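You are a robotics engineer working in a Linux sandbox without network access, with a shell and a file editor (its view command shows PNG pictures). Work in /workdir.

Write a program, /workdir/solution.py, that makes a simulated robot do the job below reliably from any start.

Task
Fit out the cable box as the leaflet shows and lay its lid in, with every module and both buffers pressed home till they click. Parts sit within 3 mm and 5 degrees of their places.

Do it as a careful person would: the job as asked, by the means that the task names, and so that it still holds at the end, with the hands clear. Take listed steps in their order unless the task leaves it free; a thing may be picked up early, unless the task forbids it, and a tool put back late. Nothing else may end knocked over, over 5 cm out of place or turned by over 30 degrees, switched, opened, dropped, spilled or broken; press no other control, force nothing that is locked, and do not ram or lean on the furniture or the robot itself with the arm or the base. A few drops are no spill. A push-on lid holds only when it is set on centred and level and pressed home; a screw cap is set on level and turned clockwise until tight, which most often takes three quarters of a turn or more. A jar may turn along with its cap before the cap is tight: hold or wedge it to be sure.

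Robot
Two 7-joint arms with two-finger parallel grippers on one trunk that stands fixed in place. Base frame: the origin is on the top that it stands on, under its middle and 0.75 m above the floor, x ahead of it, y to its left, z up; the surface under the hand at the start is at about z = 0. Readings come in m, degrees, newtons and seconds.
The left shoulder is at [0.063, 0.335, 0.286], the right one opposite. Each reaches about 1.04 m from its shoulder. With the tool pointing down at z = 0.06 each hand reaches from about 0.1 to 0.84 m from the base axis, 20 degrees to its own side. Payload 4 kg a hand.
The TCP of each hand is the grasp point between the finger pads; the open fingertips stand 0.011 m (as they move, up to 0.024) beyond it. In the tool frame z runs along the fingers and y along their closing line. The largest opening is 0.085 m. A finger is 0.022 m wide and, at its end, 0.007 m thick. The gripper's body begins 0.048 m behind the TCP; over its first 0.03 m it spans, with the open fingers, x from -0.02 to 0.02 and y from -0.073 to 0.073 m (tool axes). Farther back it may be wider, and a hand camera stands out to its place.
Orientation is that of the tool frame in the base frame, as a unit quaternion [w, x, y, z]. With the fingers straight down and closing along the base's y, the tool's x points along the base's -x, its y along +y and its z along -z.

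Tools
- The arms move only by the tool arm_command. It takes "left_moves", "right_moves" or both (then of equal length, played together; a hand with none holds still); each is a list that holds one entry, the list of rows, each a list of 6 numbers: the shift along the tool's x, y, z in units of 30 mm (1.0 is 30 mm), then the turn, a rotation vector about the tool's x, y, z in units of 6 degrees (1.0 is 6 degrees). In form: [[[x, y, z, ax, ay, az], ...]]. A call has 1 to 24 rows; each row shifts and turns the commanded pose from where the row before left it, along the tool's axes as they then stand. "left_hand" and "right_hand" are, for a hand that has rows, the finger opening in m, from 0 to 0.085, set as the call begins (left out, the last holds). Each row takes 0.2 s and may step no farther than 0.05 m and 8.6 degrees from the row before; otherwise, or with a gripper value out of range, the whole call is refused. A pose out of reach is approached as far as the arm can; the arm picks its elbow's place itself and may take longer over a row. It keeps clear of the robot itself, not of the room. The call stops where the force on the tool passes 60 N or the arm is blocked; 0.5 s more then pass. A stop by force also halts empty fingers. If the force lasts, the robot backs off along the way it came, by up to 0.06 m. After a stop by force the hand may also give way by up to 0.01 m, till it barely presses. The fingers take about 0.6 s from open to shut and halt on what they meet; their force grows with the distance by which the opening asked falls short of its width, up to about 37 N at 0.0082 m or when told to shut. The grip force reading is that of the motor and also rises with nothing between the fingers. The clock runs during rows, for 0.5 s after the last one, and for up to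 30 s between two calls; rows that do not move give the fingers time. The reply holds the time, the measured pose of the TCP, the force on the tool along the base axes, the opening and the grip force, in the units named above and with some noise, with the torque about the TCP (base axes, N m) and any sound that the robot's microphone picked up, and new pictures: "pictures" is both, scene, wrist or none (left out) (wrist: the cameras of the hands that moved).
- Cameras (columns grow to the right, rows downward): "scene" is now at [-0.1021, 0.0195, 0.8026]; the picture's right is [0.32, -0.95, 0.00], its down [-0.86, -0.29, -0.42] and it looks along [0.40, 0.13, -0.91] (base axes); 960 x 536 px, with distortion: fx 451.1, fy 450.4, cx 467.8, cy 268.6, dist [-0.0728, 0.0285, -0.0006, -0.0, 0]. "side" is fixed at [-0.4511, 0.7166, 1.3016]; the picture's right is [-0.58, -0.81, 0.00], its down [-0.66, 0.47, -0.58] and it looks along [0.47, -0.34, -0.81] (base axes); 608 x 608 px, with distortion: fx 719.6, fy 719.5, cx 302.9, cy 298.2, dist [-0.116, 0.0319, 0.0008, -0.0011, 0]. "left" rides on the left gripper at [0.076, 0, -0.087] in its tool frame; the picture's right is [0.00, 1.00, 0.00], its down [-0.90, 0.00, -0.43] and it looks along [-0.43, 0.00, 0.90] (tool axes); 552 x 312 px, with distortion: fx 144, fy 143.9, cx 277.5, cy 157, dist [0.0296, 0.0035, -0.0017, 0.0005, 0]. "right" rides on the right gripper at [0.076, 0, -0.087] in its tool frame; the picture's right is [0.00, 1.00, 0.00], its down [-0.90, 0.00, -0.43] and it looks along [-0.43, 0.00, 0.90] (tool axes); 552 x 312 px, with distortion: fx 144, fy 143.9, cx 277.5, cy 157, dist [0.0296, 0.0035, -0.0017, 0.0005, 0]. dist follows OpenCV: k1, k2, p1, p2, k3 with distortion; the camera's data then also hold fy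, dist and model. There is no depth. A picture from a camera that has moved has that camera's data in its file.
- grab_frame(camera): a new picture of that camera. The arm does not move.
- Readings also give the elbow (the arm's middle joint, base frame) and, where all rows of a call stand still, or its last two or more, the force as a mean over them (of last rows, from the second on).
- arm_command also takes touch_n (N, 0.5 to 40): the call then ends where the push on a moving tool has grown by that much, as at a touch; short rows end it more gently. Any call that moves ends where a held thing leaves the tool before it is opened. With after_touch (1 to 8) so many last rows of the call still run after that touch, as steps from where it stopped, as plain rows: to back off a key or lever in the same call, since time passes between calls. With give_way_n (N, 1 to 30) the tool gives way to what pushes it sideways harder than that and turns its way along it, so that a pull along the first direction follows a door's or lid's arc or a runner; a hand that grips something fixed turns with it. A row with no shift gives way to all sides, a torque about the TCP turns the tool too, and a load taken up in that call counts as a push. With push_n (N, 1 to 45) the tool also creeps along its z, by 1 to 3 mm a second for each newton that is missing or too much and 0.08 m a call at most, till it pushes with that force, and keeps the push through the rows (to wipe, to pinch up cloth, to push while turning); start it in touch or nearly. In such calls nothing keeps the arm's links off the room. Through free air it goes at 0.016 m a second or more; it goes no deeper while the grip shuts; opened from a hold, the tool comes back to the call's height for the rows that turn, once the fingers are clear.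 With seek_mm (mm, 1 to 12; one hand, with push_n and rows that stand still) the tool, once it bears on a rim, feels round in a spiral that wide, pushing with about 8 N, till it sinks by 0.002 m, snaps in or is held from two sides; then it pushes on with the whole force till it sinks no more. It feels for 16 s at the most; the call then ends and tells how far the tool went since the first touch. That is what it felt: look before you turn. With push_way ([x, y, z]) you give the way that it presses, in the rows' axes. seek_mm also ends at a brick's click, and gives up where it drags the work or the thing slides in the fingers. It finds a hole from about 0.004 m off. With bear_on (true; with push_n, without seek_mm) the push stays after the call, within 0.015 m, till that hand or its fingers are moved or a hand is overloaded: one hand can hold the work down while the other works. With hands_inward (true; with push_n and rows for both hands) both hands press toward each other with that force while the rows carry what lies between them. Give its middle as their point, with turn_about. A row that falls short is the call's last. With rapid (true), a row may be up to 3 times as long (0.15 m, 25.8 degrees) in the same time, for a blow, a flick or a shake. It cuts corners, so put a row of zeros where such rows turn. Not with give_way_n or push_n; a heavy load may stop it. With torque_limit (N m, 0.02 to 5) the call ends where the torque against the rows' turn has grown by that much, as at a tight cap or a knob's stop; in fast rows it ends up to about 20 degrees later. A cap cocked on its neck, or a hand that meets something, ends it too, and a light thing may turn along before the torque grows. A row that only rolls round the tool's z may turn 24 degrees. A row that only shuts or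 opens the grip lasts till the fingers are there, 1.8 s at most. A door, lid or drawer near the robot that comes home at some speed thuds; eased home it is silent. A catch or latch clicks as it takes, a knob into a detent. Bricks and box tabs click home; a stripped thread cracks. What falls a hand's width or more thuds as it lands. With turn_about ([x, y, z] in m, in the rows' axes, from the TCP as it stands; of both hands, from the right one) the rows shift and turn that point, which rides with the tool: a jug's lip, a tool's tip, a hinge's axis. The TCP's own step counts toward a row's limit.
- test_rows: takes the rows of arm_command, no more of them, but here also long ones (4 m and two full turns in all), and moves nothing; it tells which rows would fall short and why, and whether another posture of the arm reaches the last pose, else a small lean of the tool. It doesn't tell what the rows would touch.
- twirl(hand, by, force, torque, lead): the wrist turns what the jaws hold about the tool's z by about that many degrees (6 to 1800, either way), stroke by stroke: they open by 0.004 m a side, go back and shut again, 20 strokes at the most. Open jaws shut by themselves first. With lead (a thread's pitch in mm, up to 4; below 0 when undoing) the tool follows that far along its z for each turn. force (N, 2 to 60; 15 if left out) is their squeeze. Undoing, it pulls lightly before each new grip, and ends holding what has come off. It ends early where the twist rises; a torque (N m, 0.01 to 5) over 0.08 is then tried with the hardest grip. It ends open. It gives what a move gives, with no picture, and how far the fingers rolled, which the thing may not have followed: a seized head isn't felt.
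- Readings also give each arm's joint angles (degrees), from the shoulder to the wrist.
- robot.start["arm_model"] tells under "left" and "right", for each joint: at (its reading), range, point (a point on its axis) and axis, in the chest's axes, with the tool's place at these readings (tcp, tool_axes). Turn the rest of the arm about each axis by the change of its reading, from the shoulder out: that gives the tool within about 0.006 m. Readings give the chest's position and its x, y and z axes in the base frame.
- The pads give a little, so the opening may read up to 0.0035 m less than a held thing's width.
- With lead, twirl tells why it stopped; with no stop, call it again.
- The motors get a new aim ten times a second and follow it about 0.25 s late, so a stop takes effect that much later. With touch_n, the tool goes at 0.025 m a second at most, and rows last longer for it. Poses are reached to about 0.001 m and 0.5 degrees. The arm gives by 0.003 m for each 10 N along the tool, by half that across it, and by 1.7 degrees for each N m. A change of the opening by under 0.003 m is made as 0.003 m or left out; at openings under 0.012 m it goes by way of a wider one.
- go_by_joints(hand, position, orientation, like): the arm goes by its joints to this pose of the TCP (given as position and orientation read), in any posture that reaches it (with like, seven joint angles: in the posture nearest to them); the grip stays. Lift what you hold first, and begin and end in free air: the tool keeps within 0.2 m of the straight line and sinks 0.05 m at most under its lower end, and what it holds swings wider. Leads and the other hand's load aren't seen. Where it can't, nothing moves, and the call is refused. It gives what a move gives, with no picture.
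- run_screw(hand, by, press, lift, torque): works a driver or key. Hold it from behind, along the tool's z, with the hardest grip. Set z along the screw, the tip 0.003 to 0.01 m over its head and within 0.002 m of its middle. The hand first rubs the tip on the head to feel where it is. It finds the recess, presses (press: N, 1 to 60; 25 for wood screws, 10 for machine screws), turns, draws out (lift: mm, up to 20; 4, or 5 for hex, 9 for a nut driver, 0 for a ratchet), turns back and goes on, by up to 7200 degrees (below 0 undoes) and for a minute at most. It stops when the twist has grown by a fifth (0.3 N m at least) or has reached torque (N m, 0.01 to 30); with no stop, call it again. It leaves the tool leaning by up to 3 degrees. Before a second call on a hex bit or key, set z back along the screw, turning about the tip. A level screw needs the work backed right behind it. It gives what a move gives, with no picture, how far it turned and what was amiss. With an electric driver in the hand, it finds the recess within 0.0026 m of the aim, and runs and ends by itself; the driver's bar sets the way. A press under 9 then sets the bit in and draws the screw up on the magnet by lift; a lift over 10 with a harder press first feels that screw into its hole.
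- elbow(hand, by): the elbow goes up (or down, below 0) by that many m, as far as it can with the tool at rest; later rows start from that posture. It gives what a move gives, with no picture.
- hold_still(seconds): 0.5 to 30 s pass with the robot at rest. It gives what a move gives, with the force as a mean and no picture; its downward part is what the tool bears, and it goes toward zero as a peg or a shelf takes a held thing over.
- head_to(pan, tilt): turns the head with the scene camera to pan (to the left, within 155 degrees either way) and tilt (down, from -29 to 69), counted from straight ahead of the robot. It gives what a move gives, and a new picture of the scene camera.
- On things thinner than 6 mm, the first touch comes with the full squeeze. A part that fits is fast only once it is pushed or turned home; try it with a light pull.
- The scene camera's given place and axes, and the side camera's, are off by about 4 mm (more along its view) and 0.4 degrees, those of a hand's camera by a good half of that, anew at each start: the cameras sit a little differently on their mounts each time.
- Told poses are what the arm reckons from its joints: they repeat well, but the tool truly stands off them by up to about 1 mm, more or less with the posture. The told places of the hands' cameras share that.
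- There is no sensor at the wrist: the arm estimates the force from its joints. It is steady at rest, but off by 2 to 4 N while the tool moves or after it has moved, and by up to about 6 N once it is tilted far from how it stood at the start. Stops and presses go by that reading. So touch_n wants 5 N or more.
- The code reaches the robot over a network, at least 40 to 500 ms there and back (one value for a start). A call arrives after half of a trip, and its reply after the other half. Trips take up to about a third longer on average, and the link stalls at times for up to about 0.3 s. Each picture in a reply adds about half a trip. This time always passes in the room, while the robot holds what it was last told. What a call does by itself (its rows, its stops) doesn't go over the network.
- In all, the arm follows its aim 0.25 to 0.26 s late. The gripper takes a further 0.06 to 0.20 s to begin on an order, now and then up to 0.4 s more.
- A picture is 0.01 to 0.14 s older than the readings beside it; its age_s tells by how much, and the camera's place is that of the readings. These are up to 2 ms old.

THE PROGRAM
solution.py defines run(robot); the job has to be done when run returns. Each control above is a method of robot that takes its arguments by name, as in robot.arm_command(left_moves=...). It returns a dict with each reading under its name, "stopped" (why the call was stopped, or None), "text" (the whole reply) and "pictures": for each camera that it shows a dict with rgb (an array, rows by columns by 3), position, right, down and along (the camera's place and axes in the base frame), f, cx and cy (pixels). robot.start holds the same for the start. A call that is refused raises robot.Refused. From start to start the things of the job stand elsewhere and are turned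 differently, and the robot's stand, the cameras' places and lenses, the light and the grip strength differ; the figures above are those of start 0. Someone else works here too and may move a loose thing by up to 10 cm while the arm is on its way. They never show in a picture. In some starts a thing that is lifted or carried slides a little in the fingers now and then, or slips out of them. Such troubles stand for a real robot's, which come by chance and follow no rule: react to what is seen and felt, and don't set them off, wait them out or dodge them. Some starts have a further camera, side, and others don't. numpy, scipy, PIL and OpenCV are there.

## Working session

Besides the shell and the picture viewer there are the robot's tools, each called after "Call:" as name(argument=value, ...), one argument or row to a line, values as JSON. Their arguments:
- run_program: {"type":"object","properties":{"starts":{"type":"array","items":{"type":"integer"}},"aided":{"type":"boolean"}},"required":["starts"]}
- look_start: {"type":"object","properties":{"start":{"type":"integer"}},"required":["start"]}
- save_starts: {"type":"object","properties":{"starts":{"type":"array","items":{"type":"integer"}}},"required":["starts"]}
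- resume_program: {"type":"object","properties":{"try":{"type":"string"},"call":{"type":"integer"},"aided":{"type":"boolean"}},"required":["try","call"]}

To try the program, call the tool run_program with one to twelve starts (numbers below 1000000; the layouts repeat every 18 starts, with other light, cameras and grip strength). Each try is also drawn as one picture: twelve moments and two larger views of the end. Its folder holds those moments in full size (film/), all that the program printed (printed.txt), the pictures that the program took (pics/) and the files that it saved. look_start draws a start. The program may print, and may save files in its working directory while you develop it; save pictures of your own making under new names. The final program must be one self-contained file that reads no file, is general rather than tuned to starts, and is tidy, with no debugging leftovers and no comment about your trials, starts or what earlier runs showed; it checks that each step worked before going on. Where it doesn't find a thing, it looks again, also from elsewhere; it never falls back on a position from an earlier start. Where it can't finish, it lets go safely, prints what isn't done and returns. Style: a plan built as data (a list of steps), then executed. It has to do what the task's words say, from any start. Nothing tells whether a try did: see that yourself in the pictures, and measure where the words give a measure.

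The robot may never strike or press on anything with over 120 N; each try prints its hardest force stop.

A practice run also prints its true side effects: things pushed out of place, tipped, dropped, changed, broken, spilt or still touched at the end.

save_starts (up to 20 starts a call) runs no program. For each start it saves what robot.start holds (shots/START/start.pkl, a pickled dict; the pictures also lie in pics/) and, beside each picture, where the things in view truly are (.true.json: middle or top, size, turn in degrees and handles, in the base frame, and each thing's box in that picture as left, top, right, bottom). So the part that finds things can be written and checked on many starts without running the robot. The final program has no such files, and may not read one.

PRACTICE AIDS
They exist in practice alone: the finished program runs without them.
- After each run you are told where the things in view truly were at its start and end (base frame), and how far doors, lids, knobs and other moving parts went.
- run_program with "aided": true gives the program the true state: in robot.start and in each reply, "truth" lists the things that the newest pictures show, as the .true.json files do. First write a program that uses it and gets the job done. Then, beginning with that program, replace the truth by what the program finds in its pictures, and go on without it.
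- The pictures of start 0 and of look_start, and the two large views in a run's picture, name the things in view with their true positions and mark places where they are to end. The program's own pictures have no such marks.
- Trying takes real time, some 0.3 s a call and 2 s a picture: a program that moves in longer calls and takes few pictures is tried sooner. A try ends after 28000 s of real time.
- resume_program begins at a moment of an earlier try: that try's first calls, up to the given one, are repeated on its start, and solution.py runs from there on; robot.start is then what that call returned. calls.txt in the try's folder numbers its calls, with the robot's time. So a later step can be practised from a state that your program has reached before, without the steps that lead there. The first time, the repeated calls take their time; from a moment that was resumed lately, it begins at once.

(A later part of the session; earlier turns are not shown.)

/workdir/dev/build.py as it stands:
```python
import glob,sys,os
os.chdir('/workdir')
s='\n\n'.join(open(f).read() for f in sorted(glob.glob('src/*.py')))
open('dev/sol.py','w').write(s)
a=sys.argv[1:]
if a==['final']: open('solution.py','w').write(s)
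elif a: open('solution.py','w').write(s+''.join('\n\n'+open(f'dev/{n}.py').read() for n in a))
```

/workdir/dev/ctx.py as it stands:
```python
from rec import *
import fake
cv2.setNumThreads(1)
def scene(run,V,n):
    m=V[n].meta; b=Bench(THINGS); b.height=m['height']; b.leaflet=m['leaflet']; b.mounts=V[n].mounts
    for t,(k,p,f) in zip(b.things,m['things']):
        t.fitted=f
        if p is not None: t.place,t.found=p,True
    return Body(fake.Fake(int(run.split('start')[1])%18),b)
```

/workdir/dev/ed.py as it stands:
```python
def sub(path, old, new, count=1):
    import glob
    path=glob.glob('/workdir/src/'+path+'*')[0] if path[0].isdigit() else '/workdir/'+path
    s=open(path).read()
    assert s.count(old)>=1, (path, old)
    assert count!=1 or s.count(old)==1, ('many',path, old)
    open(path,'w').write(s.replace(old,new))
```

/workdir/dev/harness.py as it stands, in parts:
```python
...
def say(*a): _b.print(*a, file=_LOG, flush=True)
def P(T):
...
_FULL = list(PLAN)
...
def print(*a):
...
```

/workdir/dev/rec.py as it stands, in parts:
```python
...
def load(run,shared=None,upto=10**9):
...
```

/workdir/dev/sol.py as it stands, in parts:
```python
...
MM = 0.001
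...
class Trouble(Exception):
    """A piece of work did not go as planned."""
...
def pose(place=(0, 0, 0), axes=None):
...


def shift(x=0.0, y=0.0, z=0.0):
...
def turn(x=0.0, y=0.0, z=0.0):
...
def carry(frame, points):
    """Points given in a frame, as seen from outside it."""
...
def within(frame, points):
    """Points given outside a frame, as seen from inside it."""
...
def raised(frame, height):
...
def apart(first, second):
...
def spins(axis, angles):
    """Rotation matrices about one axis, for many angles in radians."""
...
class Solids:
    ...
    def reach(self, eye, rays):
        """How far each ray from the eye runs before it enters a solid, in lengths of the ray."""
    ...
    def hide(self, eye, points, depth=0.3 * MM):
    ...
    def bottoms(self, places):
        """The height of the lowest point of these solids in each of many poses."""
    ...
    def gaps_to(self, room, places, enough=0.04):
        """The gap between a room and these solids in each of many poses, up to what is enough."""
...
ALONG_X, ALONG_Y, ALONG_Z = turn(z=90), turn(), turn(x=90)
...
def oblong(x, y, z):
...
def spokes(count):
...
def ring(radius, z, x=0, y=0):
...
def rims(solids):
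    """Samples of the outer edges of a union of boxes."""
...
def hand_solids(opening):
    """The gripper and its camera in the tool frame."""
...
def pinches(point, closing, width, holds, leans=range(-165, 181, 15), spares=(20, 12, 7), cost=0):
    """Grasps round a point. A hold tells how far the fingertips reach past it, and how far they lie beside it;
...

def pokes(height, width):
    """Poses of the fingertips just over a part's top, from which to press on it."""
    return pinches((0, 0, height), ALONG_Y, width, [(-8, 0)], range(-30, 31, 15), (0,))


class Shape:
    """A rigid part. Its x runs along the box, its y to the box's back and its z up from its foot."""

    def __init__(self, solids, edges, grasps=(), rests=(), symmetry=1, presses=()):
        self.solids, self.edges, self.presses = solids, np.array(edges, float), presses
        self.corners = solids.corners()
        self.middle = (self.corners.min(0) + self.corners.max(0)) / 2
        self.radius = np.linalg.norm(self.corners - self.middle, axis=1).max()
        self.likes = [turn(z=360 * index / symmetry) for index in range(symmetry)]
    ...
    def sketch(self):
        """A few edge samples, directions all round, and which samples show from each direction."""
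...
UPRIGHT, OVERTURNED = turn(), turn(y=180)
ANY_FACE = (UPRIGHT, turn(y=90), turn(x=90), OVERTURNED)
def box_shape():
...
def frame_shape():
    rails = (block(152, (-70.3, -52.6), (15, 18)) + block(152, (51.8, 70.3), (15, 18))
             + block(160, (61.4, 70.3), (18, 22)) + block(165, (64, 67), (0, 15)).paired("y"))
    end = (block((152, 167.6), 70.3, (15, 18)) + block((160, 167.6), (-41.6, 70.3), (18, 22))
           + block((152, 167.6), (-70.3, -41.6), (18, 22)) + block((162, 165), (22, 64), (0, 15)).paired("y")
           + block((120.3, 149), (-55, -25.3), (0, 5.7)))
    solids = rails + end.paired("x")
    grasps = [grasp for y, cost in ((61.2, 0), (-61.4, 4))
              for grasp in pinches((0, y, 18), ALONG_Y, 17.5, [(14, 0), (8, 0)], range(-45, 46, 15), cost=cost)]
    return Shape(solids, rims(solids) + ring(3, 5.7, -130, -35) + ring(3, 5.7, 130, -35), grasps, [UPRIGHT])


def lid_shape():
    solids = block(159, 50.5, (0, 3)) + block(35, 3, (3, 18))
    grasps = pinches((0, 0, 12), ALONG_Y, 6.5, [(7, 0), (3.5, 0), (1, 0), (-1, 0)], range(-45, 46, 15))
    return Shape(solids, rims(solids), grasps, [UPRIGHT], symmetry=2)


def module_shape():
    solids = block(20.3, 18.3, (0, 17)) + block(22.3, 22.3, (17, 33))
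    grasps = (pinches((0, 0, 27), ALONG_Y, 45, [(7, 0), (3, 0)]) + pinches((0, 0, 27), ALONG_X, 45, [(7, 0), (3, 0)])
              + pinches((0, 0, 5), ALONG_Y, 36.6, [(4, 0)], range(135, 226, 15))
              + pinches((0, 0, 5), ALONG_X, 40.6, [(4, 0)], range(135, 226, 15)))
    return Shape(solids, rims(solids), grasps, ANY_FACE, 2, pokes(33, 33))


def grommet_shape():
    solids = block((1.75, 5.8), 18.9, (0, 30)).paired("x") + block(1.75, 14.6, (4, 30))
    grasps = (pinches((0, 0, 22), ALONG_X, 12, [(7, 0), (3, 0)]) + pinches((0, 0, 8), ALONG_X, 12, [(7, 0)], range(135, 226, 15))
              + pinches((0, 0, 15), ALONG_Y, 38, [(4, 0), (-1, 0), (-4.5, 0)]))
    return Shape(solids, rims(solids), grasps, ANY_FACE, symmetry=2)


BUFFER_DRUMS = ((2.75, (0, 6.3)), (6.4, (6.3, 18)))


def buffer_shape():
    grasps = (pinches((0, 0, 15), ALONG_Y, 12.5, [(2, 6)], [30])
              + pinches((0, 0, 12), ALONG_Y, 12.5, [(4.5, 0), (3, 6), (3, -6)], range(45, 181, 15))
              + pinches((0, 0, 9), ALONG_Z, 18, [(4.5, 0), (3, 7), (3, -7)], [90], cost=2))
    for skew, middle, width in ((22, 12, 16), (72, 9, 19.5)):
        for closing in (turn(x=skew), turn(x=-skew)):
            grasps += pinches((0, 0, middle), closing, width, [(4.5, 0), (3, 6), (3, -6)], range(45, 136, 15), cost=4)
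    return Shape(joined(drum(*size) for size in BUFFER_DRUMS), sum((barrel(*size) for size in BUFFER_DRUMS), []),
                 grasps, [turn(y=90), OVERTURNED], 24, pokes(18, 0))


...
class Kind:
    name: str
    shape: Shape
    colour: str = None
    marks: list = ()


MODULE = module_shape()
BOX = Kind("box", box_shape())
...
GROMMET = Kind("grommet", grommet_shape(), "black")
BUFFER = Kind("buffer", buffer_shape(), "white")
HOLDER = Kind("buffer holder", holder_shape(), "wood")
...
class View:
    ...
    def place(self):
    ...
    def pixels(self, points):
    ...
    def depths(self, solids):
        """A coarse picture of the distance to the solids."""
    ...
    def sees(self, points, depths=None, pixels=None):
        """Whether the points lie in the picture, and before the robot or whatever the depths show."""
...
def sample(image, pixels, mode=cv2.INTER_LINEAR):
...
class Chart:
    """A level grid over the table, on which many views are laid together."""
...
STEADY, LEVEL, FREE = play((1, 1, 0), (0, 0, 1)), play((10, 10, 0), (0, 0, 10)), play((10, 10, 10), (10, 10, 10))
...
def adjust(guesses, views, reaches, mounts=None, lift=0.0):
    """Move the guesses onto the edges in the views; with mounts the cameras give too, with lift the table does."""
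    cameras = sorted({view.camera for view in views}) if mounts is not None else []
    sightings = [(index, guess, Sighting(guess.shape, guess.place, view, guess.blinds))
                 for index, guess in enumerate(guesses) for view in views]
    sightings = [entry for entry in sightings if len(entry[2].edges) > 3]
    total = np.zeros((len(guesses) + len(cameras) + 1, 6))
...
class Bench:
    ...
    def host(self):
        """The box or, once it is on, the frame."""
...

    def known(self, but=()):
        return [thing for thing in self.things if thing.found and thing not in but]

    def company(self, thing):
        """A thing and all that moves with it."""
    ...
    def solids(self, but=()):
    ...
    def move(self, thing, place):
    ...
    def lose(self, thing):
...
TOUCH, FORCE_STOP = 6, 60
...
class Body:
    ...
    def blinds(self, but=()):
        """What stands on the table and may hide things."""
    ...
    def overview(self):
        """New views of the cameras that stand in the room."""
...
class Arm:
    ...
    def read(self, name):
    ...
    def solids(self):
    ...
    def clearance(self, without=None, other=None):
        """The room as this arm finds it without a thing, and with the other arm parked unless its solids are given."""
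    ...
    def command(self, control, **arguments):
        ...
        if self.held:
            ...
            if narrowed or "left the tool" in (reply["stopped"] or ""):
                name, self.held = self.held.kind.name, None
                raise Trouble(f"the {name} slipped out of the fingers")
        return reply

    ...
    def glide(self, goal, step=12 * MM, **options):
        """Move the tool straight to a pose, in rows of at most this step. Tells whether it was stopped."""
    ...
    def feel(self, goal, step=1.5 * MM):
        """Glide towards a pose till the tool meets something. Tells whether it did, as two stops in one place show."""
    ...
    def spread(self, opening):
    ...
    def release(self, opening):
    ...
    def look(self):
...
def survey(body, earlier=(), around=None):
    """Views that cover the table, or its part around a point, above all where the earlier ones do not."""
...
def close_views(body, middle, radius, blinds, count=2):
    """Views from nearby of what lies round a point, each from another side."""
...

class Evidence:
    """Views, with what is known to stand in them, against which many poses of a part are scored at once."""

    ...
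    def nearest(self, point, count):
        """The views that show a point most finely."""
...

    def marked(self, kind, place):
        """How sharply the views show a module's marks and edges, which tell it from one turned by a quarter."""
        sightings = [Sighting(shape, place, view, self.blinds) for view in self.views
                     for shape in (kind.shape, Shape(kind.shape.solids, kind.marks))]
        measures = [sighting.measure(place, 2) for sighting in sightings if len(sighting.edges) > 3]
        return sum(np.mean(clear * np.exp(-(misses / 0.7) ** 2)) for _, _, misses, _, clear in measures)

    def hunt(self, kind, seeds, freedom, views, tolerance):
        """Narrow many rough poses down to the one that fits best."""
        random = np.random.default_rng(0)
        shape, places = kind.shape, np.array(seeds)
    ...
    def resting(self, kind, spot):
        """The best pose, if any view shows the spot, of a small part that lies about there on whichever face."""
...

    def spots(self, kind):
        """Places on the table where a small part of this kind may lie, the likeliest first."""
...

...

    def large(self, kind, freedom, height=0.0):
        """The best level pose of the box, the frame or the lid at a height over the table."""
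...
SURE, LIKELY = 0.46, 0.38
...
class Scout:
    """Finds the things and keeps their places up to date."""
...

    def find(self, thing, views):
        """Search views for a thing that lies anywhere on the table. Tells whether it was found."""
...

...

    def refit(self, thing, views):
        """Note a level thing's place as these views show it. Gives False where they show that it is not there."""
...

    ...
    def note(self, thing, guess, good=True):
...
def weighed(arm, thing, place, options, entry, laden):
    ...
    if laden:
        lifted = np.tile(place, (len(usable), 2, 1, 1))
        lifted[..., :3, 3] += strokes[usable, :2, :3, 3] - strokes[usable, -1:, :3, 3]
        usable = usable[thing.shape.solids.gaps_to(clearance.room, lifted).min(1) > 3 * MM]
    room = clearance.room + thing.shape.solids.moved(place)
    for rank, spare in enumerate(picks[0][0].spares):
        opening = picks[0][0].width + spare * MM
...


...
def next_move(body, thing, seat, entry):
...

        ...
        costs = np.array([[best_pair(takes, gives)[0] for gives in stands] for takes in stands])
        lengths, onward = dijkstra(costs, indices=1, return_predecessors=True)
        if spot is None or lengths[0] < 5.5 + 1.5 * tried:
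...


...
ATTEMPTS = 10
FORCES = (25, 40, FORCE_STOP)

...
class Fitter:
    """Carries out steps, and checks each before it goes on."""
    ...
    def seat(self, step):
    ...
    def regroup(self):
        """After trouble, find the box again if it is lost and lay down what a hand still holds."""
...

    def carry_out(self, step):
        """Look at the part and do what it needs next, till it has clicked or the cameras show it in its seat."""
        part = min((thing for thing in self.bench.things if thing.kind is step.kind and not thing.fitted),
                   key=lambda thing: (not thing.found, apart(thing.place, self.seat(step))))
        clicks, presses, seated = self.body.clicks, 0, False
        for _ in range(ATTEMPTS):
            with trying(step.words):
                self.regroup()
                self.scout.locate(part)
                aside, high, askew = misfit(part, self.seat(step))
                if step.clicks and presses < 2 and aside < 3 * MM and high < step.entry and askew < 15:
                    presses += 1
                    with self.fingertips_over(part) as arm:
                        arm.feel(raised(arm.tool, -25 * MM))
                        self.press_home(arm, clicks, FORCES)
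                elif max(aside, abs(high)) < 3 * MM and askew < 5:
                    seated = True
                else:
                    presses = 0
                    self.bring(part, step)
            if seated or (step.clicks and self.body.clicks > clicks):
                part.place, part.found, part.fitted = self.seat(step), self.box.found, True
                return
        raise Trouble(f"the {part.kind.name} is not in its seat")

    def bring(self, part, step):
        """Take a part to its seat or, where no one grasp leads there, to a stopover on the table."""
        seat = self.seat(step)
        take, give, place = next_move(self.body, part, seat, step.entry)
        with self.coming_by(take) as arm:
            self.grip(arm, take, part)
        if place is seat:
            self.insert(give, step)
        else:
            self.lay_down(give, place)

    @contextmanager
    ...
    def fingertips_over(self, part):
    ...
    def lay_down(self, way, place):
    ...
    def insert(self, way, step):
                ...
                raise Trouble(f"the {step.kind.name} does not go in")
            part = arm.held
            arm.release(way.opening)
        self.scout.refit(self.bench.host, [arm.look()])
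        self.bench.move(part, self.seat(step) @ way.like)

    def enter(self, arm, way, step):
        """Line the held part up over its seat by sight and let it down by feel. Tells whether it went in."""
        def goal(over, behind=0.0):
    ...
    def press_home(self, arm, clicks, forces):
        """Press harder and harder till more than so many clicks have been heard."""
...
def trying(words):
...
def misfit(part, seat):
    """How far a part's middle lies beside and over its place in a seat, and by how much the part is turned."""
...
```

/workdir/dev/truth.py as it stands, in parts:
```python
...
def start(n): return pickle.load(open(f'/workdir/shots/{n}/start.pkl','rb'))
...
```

```bash
cd /workdir/dev && python - <<'E'
from ed import sub
def rep(f,a,b,new):
    import glob; p=glob.glob(f'../src/{f}*')[0]; s=open(p).read()
    i=s.index(a); j=s.index(b,i) if b else len(s); open(p,'w').write(s[:i]+new+s[j:])
open('ed.py','a').write('''
def rep(f,a,b,new):
    import glob; p=glob.glob(f'/workdir/src/{f}*')[0]; s=open(p).read()
    i=s.index(a); j=s.index(b,i) if b else len(s); open(p,'w').write(s[:i]+new+s[j:])
''')
# shapes
rep('25','def pokes','class Shape','''def pokes(point, closing=ALONG_Y, width=0):
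    """Poses of the fingertips just over a point on a part's top, from which to press on it."""
    return pinches(point, closing, width, [(-8, 0)], range(-30, 31, 15), (0,))


''')
sub('25','''ring(3, 5.7, 130, -35), grasps, [UPRIGHT])''','''ring(3, 5.7, 130, -35), grasps, [UPRIGHT], 1,
                 pokes((0, 66, 22)))''')
sub('25','''grasps, [UPRIGHT], symmetry=2)''','''grasps, [UPRIGHT], 2, pokes((0, 0, 18)))''')
sub('25','''range(135, 226, 15)))
    return Shape(solids, rims(solids), grasps, ANY_FACE, 2, pokes(33, 33))''','''range(135, 226, 15))
              + pinches((0, 0, 16.5), ALONG_Z, 33, [(-8, 0)], cost=3))
    return Shape(solids, rims(solids), grasps, ANY_FACE, 2, pokes((0, 0, 33), width=33))''')
sub('25','''(-4.5, 0)]))
    return Shape(solids, rims(solids), grasps, ANY_FACE, symmetry=2)
''','''(-4.5, 0)])
              + pinches((0, 0, 15), ALONG_Z, 30, [(4, 0), (-5, 0)], cost=3))
    return Shape(solids, rims(solids), grasps, ANY_FACE, 2, pokes((0, 0, 30), ALONG_X))


def grommet_contrasts():
    """Pairs of a paler and a darker point: on the ring of each face, and across the groove in the foot."""
    rings = [[(x, 9.3 * y, 16.3 + 9.3 * z), (x, 9.3 * y, 13.3 + 9.3 * z)] for x in (-5.8, 5.8) for y, z, _ in spokes(24)]
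    groove = [[(x, y, 0), (0, y, 0)] for x in (-3.8, 3.8) for y in range(-12, 13, 3)]
    return np.array(rings + groove) * MM
''')
sub('25','pokes(18, 0)','pokes((0, 0, 18))')
sub('25','''    marks: list = ()
''','''    marks: list = ()
    twin: np.ndarray = None
''')
rep('25','MODULE = module_shape()','BUFFER = Kind','''MODULE, QUARTER = module_shape(), turn(z=90)
BOX = Kind("box", box_shape())
FRAME = Kind("frame", frame_shape())
LID = Kind("lid", lid_shape())
SWITCH = Kind("switch", MODULE, "red", oblong(10, 15.5, 33), QUARTER)
SOCKET = Kind("socket", MODULE, "black", oblong(2, (15.7, 19.7), 33) + oblong(2, (-19.7, -15.7), 33), QUARTER)
CHARGER = Kind("charger", MODULE, "blue", oblong(7, (5.2, 11.2), 33) + oblong(7, (-11.2, -5.2), 33), QUARTER)
DATA = Kind("data module", MODULE, "white", oblong(6.5, 5.25, 33), QUARTER)
GROMMET = Kind("grommet", grommet_shape(), "black", grommet_contrasts(), raised(OVERTURNED, 30 * MM))
''')
# search
rep('62','    def marked','        sightings =','''    def marked(self, kind, place):
        """How well the views show the marks that tell a part's pose from its twin."""
        if kind is GROMMET:
            points, total = carry(place, kind.marks), 0
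            for view in self.views:
                hidden = kind.shape.solids.hide(within(place, view.eye), kind.marks) | ~view.sees(points, self.depths[view])
                pale, dark = sample(self.tints[view], view.pixels(points)).mean(2).T
                total += np.clip(pale - dark - 0.1, -0.2, 0.2) @ ~hidden.any(1)
            return total
''')
sub('62','''    def spots(self, kind):''','''    def fallen(self, kind, place, scatter):
        """The best poses, each at another spot, of a part that has dropped from about a place onto other things."""
        shape, middle = kind.shape, carry(place, kind.shape.middle)
        seeds = strewn(shape, place, scatter, self.blinds, self.bench.height)
        views = self.nearest(np.append(middle[:2], self.bench.height + 0.06), 4)
        if not views or not len(seeds):
            return []
        tolerance, guesses = np.clip(shape.radius / 8, 3.1 * MM, 9 * MM), []
        scores = np.concatenate([self.scores(kind, some, views, tolerance) for some in np.array_split(seeds, 1 + len(seeds) // 5000)])
        middles = seeds[:, :3, :3] @ shape.middle + seeds[:, :3, 3]
        while len(guesses) < 5 and scores.max() > 0:
            near = np.linalg.norm(middles - middles[scores.argmax()], axis=1) < 3.5 * tolerance
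            guesses.append(self.hunt(kind, seeds[near], FREE, views, tolerance))
            scores[near] = 0
        return guesses

    def spots(self, kind):''')
sub('62','''class Evidence:''','''def strewn(shape, place, scatter, blinds, table):
    """Random poses in which a shape that drops from about a place first meets something other than the table."""
    random, count, middle = np.random.default_rng(0), int(scatter / MM * 1500), carry(place, shape.middle)
    seeds = np.tile(place, (count, 1, 1))
    if len(shape.rests) > 1:
        seeds[:, :3, :3] = spins((0, 0, 1), random.uniform(0, 2 * np.pi, count)) @ random.choice(shape.rests, count)[:, :3, :3]
    tumbles = random.normal(0, 0.25, (count, 3)) * random.choice((0.1, 1), (count, 1))
    seeds[:, :3, :3] = Rotation.from_rotvec(tumbles).as_matrix() @ seeds[:, :3, :3]
    seeds[:, :3, 3] = random.normal(middle, scatter, (count, 3)) - seeds[:, :3, :3] @ shape.middle
    chart, sky = Chart(pose(middle), (-0.3, 0.3), (-0.3, 0.3), 2 * MM), middle + (0, 0, 99)
    relief = sky[2] - (sky[2] - table) * np.minimum(blinds.reach(sky, chart.points(table) - sky), 1)
    points = shape.sketch[0][:80].astype("f") @ seeds[:, :3, :3].transpose(0, 2, 1).astype("f") + seeds[:, None, :3, 3].astype("f")
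    columns, rows = np.clip((points[..., :2] - middle[:2] + 0.3) / chart.cell + 0.5, 0, len(relief) - 1).astype(int).T
    lifts = (relief[rows, columns].T - points[..., 2]).max(1)
    seeds[:, 2, 3] += lifts
    return seeds[(lifts + points[..., 2].min(1) > table + 1.5 * MM) & (seeds[:, 2, 3] < table + 0.12)]


class Evidence:''')
# scout
rep('64','    def find(self','    def refit','''    def find(self, thing, views, last=None):
        """Search views for a thing that lies on the table, or on whatever is under its last place. Tells whether it did."""
        bench, kind = self.bench, thing.kind
        evidence, guesses = Evidence(bench, views, self.body.blinds(bench.company(thing))), []
        if not kind.colour:
            guesses.append(evidence.large(kind, LEVEL, thing.place[2, 3] - bench.height if thing.fitted else 0.0))
            if self.note(thing, guesses[0], guesses[0].support > (0.35 if last is None else 0.7)):
                return True
        for spot in evidence.spots(kind)[:24] if kind.colour else ():
            guesses += evidence.resting(kind, spot)
            if kind is not BUFFER and guesses and guesses[-1].score > SURE + 0.04:
                return self.note(thing, guesses[-1])
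        if last is not None and not thing.fitted:
            guesses += evidence.fallen(kind, last, 40 * MM)
        return any(self.examine(thing, rough.place, SURE) for rough in sorted(guesses, key=lambda guess: -guess.score)[:4])

    def locate(self, thing):
        """Look closely at a thing. Where it is not, search for it, nearby at first and then all over the table."""
        body, bench, last = self.body, self.bench, thing.place
        if thing.found and self.examine(thing, last, LIKELY):
            return
        below = np.append(thing.middle[:2], bench.height + 0.05)
        for around in (below, None, None):
            bench.lose(thing)
            views = close_views(body, below, 0.06, body.blinds(), 3) + survey(body, around=around) + body.overview()
            if bench.host.found:
                self.refit(bench.host, views)
            if self.find(thing, views, last) and self.examine(thing, thing.place, LIKELY):
                return
        raise Trouble(f"the {thing.kind.name} is not to be found")

    def examine(self, thing, place, enough):
        """Look closely at a place where a thing may be. Tells whether it is there or just beside."""
        bench, kind, shape, middle = self.bench, thing.kind, thing.shape, carry(place, thing.shape.middle)
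        views = close_views(self.body, middle, shape.radius, self.body.blinds(bench.company(thing)))
        aloft = bench.aloft(shape, place) and not thing.fitted
        if aloft:
            self.refit(bench.host, views)
        evidence = Evidence(bench, views, self.body.blinds(bench.company(thing)))
        if not evidence.views:
            return False
        guesses = [evidence.hunt(kind, [place] * 24, freedom, evidence.views, 3 * MM) for freedom in (LEVEL, FREE)[:1 + aloft]]
        if aloft and (guesses[0].score < LIKELY or not thing.found):
            guesses += evidence.fallen(kind, place, 6 * MM)
        elif not aloft and kind.colour and (guesses[0].score < SURE + 0.1 or kind is BUFFER):
            guesses += evidence.resting(kind, middle)
        guess = max(guesses, key=lambda guess: guess.score - 0.05 * (guess.play is FREE))
        if kind.twin is not None:
            guess.place = max(guess.place, guess.place @ kind.twin, key=lambda place: evidence.marked(kind, place))
        return self.note(thing, guess, guess.score > enough)

''')
sub('52','''    def known(self''','''    def aloft(self, shape, place):
        """Whether a shape in this pose lies on something other than just the table."""
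        flat = any(place[2, :3] @ (rest @ like)[2, :3] > 0.99 for rest in shape.rests for like in shape.likes)
        return not flat or shape.solids.bottoms(place) > self.height + 2 * MM

    def known(self''')
sub('55','''                name, self.held = self.held.kind.name, None
''','''                name, self.held.found, self.held = self.held.kind.name, False, None
''')
# grasps
rep('70','''        lifted = np.tile''','''    room = clearance.room + thing''','''        lifted = np.tile(place, (len(usable), 2, 1, 1))
        lifted[..., :3, 3] += strokes[usable, :2, :3, 3] - strokes[usable, -1:, :3, 3]
        tight = min(3 * MM, thing.shape.solids.gaps_to(clearance.room, place) - MM)
        usable = usable[(thing.shape.solids.gaps_to(clearance.room, lifted) > (2 * MM, tight)).all(1)]
''')
sub('70','''        lengths, onward = dijkstra''','''        if thing.kind.colour and body.bench.aloft(thing.shape, thing.place):
            costs[0, 1] = costs[1, 0] = np.inf
        lengths, onward = dijkstra''')
# work
rep('75','    def carry_out','    def bring','''    def carry_out(self, step):
        """Look at the part and do what it needs next, till it has clicked or sight and touch show it in its seat."""
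        part = min((thing for thing in self.bench.things if thing.kind is step.kind and not thing.fitted),
                   key=lambda thing: (not thing.found, apart(thing.place, self.seat(step))))
        clicks, presses, felt, seated = self.body.clicks, 0, np.inf, False
        for _ in range(ATTEMPTS):
            with trying(step.words):
                self.regroup()
                self.scout.locate(part)
                aside, high, askew = misfit(part, self.seat(step))
                if felt < 2.3 * MM and aside < 3 * MM and abs(high) < 4 * MM and askew < 8 and presses >= 2 * step.clicks:
                    seated = True
                elif presses < 2 and aside < 3 * MM and abs(high) < step.catch + 2 * MM and askew < 20:
                    presses += 1
                    felt = self.press_on(part, step)
                else:
                    presses, felt = 0, np.inf
                    felt = self.bring(part, step)
            if seated or (step.clicks and self.body.clicks > clicks):
                part.place, part.found, part.fitted = self.seat(step), self.box.found, True
                return
        raise Trouble(f"the {part.kind.name} is not in its seat")

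    def press_on(self, part, step):
        """Press a part into its seat with the fingertips. Gives how high over it the part is then felt."""
        with self.fingertips_over(part) as arm:
            arm.feel(raised(arm.tool, -25 * MM))
            self.press_home(arm, self.body.clicks, FORCES if step.clicks else GENTLY)
            top = hand_solids(arm.opening).bottoms(arm.tool)
        felt = top - carry(self.seat(step), part.shape.corners)[:, 2].max()
        part.place = raised(self.seat(step), max(felt, 0))
        return felt

''')
sub('75','''to a stopover on the table."""''','''to a stopover on the table.
        Gives how high over its seat it was felt to stop."""''')
sub('75','''            self.insert(give, step)
        else:
            self.lay_down(give, place)
''','''            return self.insert(give, step)
        self.lay_down(give, place)
        return np.inf
''')
sub('75','''            part = arm.held
            arm.release(way.opening)
        self.scout.refit(self.bench.host, [arm.look()])
        self.bench.move(part, self.seat(step) @ way.like)
''','''            part = arm.held
            arm.release(way.opening)
        _, felt, _ = misfit(part, self.seat(step))
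        self.scout.refit(self.bench.host, [arm.look()])
        part.place = self.seat(step)
        return felt
''')
sub('75','FORCES = (25, 40, FORCE_STOP)','GENTLY, FORCES = (12,), (25, 40, FORCE_STOP)')
E
cat > x_drop.py <<'E'
import re as _re
_start = int(_re.search(r"start(\d+)", _os.getcwd()).group(1)) if "start" in _os.getcwd() else 0
_cfg = eval(open('/workdir/dev/drop.txt').read())
_rng = np.random.default_rng(_cfg.get('seed', 0) + _start); _dropped = set(); _enter2 = Fitter.enter
def _dropping(self, arm, way, step):
    k = _FULL.index(step); key = round(float(self.bench.leaflet[0, 3]) * 1000)
    if k in _cfg.get(_start, _cfg.get('all', ())) and k not in _dropped:
        _dropped.add(k); _N[2] -= 1
        arm.glide(pose(np.append(_rng.normal(0, 0.015, 2) * _rng.choice([0, 1, 1]), 0)) @ arm.tool)
        part, arm.held = arm.held, None; w = arm.opening
        arm.spread(w + 0.006); arm.spread(0); part.found = False
        say(" DROP", part.kind.name, P(part.place))
        raise Trouble("dropped on purpose")
    return _enter2(self, arm, way, step)
Fitter.enter = _dropping
_note2 = Scout.note
def _noted2(self, thing, guess, good=True):
    if not thing.found or not good or guess.play is FREE:
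        m = carry(guess.place, thing.shape.middle)
        say(" est", (m * 1e3).round().tolist(), "truth", [(np.round(np.array(t["centre"]) * 1e3).tolist(), t["yaw"], t["tilt"]) for t in getattr(self.body, "truth", []) if thing.kind.name in t["name"] and "holder" not in t["name"] and (thing.kind is BUFFER or "buffer" not in t["name"])])
    return _note2(self, thing, guess, good)
Scout.note = _noted2
say("cwd", _os.getcwd())
E
python build.py && cat > t_g.py <<'E'
from ctx import *
import time
run='022_start26'; V=load(run,upto=121)
for n,k in ((74,76),(77,79),(90,92),(96,96)):
    body=scene(run,V,k); b=body.bench; t=[t for t in b.things if t.kind is GROMMET and not t.fitted][0]
    ev=Evidence(b,V[n:n+2],body.blinds([t])); p=t.place
    if n==96: p=ev.hunt(GROMMET,[raised(p,.004)]*24,LEVEL,ev.views,.003).place
    print(n,ev.marked(GROMMET,p),ev.marked(GROMMET,p@GROMMET.twin))
t0=time.time()
for g in ev.fallen(GROMMET,shift(.02,.02,.06)@p,.04): print(P(g.place),'%.2f'%g.score)
print(time.time()-t0)
t=[t for t in b.things if t.kind is DATA][0]; ev=Evidence(b,V[94:98],body.blinds([t])); print(P(t.place))
for g in ev.fallen(DATA,shift(.02,.02,.06)@t.place,.04): print(P(g.place),'%.2f'%g.score)
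E
OMP_NUM_THREADS=1 /usr/bin/time -f %MkB python t_g.py 2>&1 | cut -c1-200; head -3 ../runs/022_start26/printed.txt; grep -rh getcwd ../runs/*/printed.txt | head -1
```

```text
bash: line 566: /usr/bin/time: No such file or directory
While trying to click the charger into bay 4: the charger slipped out of the fingers.
Done: slide a grommet into the left notch.
While trying to slide a grommet into the right notch: the grommet slipped out of the fingers.
```

```bash
cd /workdir; wc -l src/* dev/*.py | tail -80
```

```text
   100 src/10_geometry.py
   107 src/20_solids.py
   218 src/25_shapes.py
   122 src/30_view.py
   116 src/35_fit.py
    62 src/40_chain.py
   105 src/45_planner.py
    49 src/50_leaflet.py
    78 src/52_bench.py
   194 src/55_arm.py
    84 src/60_survey.py
   252 src/62_search.py
   133 src/64_scout.py
   143 src/70_grasps.py
   257 src/75_work.py
    36 src/80_plan.py
   105 dev/ba.py
     5 dev/ba1.py
    49 dev/base0.py
     7 dev/build.py
     9 dev/ctx.py
    11 dev/ed.py
   261 dev/exp3.py
    22 dev/exp_common.py
    18 dev/fake.py
    85 dev/harness.py
    17 dev/ins.py
    39 dev/leaf.py
    33 dev/rec.py
     8 dev/resume.py
    14 dev/show.py
    12 dev/show_starts.py
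  2086 dev/sol.py
    13 dev/t1.py
    10 dev/t_ba.py
    23 dev/t_buf.py
    40 dev/t_buf2.py
    14 dev/t_buf3.py
    16 dev/t_buf4.py
    13 dev/t_buf5.py
    20 dev/t_buf6.py
    39 dev/t_cue.py
    13 dev/t_cue2.py
    13 dev/t_cue3.py
    28 dev/t_detect.py
    13 dev/t_g.py
    15 dev/t_hold.py
    16 dev/t_leaf.py
    20 dev/t_map.py
    15 dev/t_marks.py
    15 dev/t_marks2.py
    17 dev/t_mosaic.py
    33 dev/t_plan.py
    29 dev/t_ref.py
    19 dev/t_ref2.py
     4 dev/t_route.py
    16 dev/t_spot.py
     7 dev/t_stock.py
    22 dev/t_why.py
     9 dev/truth.py
    41 dev/vis.py
    23 dev/x_drop.py
     8 dev/x_stock.py
     7 dev/x_survey.py
    19 dev/x_wig.py
  5427 total
```

```bash
cd /workdir/dev; cat t_g.py; cat x_drop.py; cat harness.py; cat build.py
```

```text
from ctx import *
import time
run='022_start26'; V=load(run,upto=121)
for n,k in ((74,76),(77,79),(90,92),(96,96)):
    body=scene(run,V,k); b=body.bench; t=[t for t in b.things if t.kind is GROMMET and not t.fitted][0]
    ev=Evidence(b,V[n:n+2],body.blinds([t])); p=t.place
    if n==96: p=ev.hunt(GROMMET,[raised(p,.004)]*24,LEVEL,ev.views,.003).place
    print(n,ev.marked(GROMMET,p),ev.marked(GROMMET,p@GROMMET.twin))
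t0=time.time()
for g in ev.fallen(GROMMET,shift(.02,.02,.06)@p,.04): print(P(g.place),'%.2f'%g.score)
print(time.time()-t0)
t=[t for t in b.things if t.kind is DATA][0]; ev=Evidence(b,V[94:98],body.blinds([t])); print(P(t.place))
for g in ev.fallen(DATA,shift(.02,.02,.06)@t.place,.04): print(P(g.place),'%.2f'%g.score)
import re as _re
_start = int(_re.search(r"start(\d+)", _os.getcwd()).group(1)) if "start" in _os.getcwd() else 0
_cfg = eval(open('/workdir/dev/drop.txt').read())
_rng = np.random.default_rng(_cfg.get('seed', 0) + _start); _dropped = set(); _enter2 = Fitter.enter
def _dropping(self, arm, way, step):
    k = _FULL.index(step); key = round(float(self.bench.leaflet[0, 3]) * 1000)
    if k in _cfg.get(_start, _cfg.get('all', ())) and k not in _dropped:
        _dropped.add(k); _N[2] -= 1
        arm.glide(pose(np.append(_rng.normal(0, 0.015, 2) * _rng.choice([0, 1, 1]), 0)) @ arm.tool)
        part, arm.held = arm.held, None; w = arm.opening
        arm.spread(w + 0.006); arm.spread(0); part.found = False
        say(" DROP", part.kind.name, P(part.place))
        raise Trouble("dropped on purpose")
    return _enter2(self, arm, way, step)
Fitter.enter = _dropping
_note2 = Scout.note
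def _noted2(self, thing, guess, good=True):
    if not thing.found or not good or guess.play is FREE:
        m = carry(guess.place, thing.shape.middle)
        say(" est", (m * 1e3).round().tolist(), "truth", [(np.round(np.array(t["centre"]) * 1e3).tolist(), t["yaw"], t["tilt"]) for t in getattr(self.body, "truth", []) if thing.kind.name in t["name"] and "holder" not in t["name"] and (thing.kind is BUFFER or "buffer" not in t["name"])])
    return _note2(self, thing, guess, good)
Scout.note = _noted2
say("cwd", _os.getcwd())
import pickle as _pickle, time as _time, os as _os
_LOG = open("log.txt", "w"); _T0 = _time.process_time(); _N = [0, 0, 0]; _W0 = _time.time()
class _Cap(BaseException): pass
import builtins as _b
def say(*a): _b.print(*a, file=_LOG, flush=True)
def P(T):
    if T is None: return "None"
    return "(%.1f %.1f %.1f | yaw %.1f tilt %.1f)" % (*T[:3, 3] * 1000, heading(T[:, 1]) - 90, np.degrees(np.arccos(np.clip(abs(T[2, 2]), -1, 1))))
_call = Body.call
def _logged(self, control, **kw):
    if _time.time() - _W0 > 2700 or _N[2] > 4: _b.print("DEV CAP"); raise _Cap()
    hand = kw.get("hand") or ("left" if "left_moves" in kw else "right")
    short = {k: (len(v[0]) if k.endswith("moves") else np.round(v, 3 if k != "like" else 0).tolist() if not isinstance(v, str) else v) for k, v in kw.items() if k not in ("position", "orientation")}
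    try: r = _call(self, control, **kw)
    except Trouble as e:
        say("   c", control, short, "REFUSED", e); raise
    _N[0] += 1
    if r.get("truth"): self.truth = r["truth"]
    extra = [l for l in r["text"].split("\n") if l.startswith("heard")]
    if "left_position" in r:
        a = self.arms[HANDS.index(hand)]
        say("   c%d t%.0f cpu%.0f" % (_N[0], r["t"], _time.process_time() - _T0), control[:3], short, P(a.tool), "q", a.read("joint angles").round().astype(int).tolist(), "F", r[hand + "_ft_force"], "w%.1f" % (r[hand + "_grip_width"] * 1000), extra or "", (r["stopped"] or "")[:150], [l for l in r["text"].split("\n") if "sank" in l or "felt" in l or "spiral" in l] if "seek_mm" in kw else "")
    else: say("   c%d" % _N[0], control, short, r["text"][:200] if control == "test_rows" else "")
    return r
Body.call = _logged
_views = Body.views
def _kept(self, reply):
    vs = _views(self, reply)
    for v in vs:
        v.number = _N[1]; _N[1] += 1
        meta = dict(tools={a.name: a.tool for a in self.arms}, openings={a.name: a.opening for a in self.arms}, call=_N[0], height=self.bench.height, leaflet=self.bench.leaflet,
                    things=[(t.kind.name, t.place if t.found else None, t.fitted) for t in self.bench.things], truth=reply.get("truth"), holds={a.name: (a.held.kind.name, a.hold) for a in self.arms if a.held})
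        with open("views.pkl", "ab") as f: _pickle.dump(({**{k: x for k, x in v.__dict__.items()}, "mounts": dict(v.mounts), "robot": v.robot.parts}, meta), f)
        say("   view", v.number, v.camera)
    return vs
Body.views = _kept
_note = Scout.note
def _noted(self, thing, guess, good=True):
    say(" note", thing.kind.name, P(guess.place), "sup %.2f shown %.0f score %.2f" % (guess.support, guess.shown, guess.score), "ok" if good else "REJECTED")
    return _note(self, thing, guess, good)
Scout.note = _noted
_cal = Scout.calibrate
def _calibrated(self, lift=0.0):
    _cal(self, lift); say(" cal h %.1f" % (self.bench.height * 1000), {c: np.r_[m[:3, 3] * 1000, twist(pose(), m)].round(2).tolist() for c, m in self.bench.mounts.items() if c in HANDS})
Scout.calibrate = _calibrated
cv2.setNumThreads(1)
_next = next_move
def next_move(body, thing, seat, entry):
    t = _time.process_time(); take, give, place = _next(body, thing, seat, entry)
    say(" move", thing.kind.name, take.arm.name, "SEAT" if place is seat else "via " + P(place), "take %.1f %s op%.0f" % (take.cost, P(take.stroke[-1]), take.opening * 1e3), "give %.1f %s op%.0f" % (give.cost, P(give.stroke[-1]), give.opening * 1e3), "%.1fs" % (_time.process_time() - t))
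    return take, give, place
_misfit = misfit
def misfit(part, seat):
    m = _misfit(part, seat)
    if m[0] < .03: say(" misfit", part.kind.name, "aside %.1f high %.1f askew %.1f" % (m[0] * 1e3, m[1] * 1e3, m[2]))
    return m
_study = Scout.study_hold
def _studied(self, arm, views):
    _study(self, arm, views); n = inverse(arm.grasp.tool); m = arm.held.shape.middle
    say(" hold", ((carry(arm.hold, m) - carry(n, m)) * 1e3).round(1), (n[:3, :3] @ twist(n, arm.hold)).round(1))
Scout.study_hold = _studied
_enter = Fitter.enter
def _entered(self, arm, way, step):
    r = _enter(self, arm, way, step); say(" entered", r, (within(self.seat(step), arm.held.place[:3, 3]) * 1e3).round(1)); return r
Fitter.enter = _entered
_prepare = Fitter.prepare
def _prepared(self):
    _prepare(self); b = self.bench
    _pickle.dump(([(x.kind.name, x.place if x.found else None) for x in b.things], dict(b.mounts), b.height, b.leaflet), open('stock.pkl', 'wb'))
Fitter.prepare = _prepared
_FULL = list(PLAN)
_carry = Fitter.carry_out
def _carried(self, step):
    b = self.bench; say("STEP", step.words, "call", _N[0])
    _pickle.dump(([(x.place, x.found, x.fitted) for x in b.things], dict(b.mounts), b.height, b.leaflet, _N[0]), open('state%d.pkl' % _FULL.index(step), 'wb'))
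    _carry(self, step)
Fitter.carry_out = _carried
import builtins as _b
def print(*a):
    say("PRINT", *a); _N[2] += a[0].startswith("While")
    if not a[0].startswith(("Done", "Not done")) or "lid" in a[0]: _b.print(*a)
_run = run
def run(robot):
    try: _run(robot)
    except _Cap: pass
import glob,sys,os
os.chdir('/workdir')
s='\n\n'.join(open(f).read() for f in sorted(glob.glob('src/*.py')))
open('dev/sol.py','w').write(s)
a=sys.argv[1:]
if a==['final']: open('solution.py','w').write(s)
elif a: open('solution.py','w').write(s+''.join('\n\n'+open(f'dev/{n}.py').read() for n in a))
```

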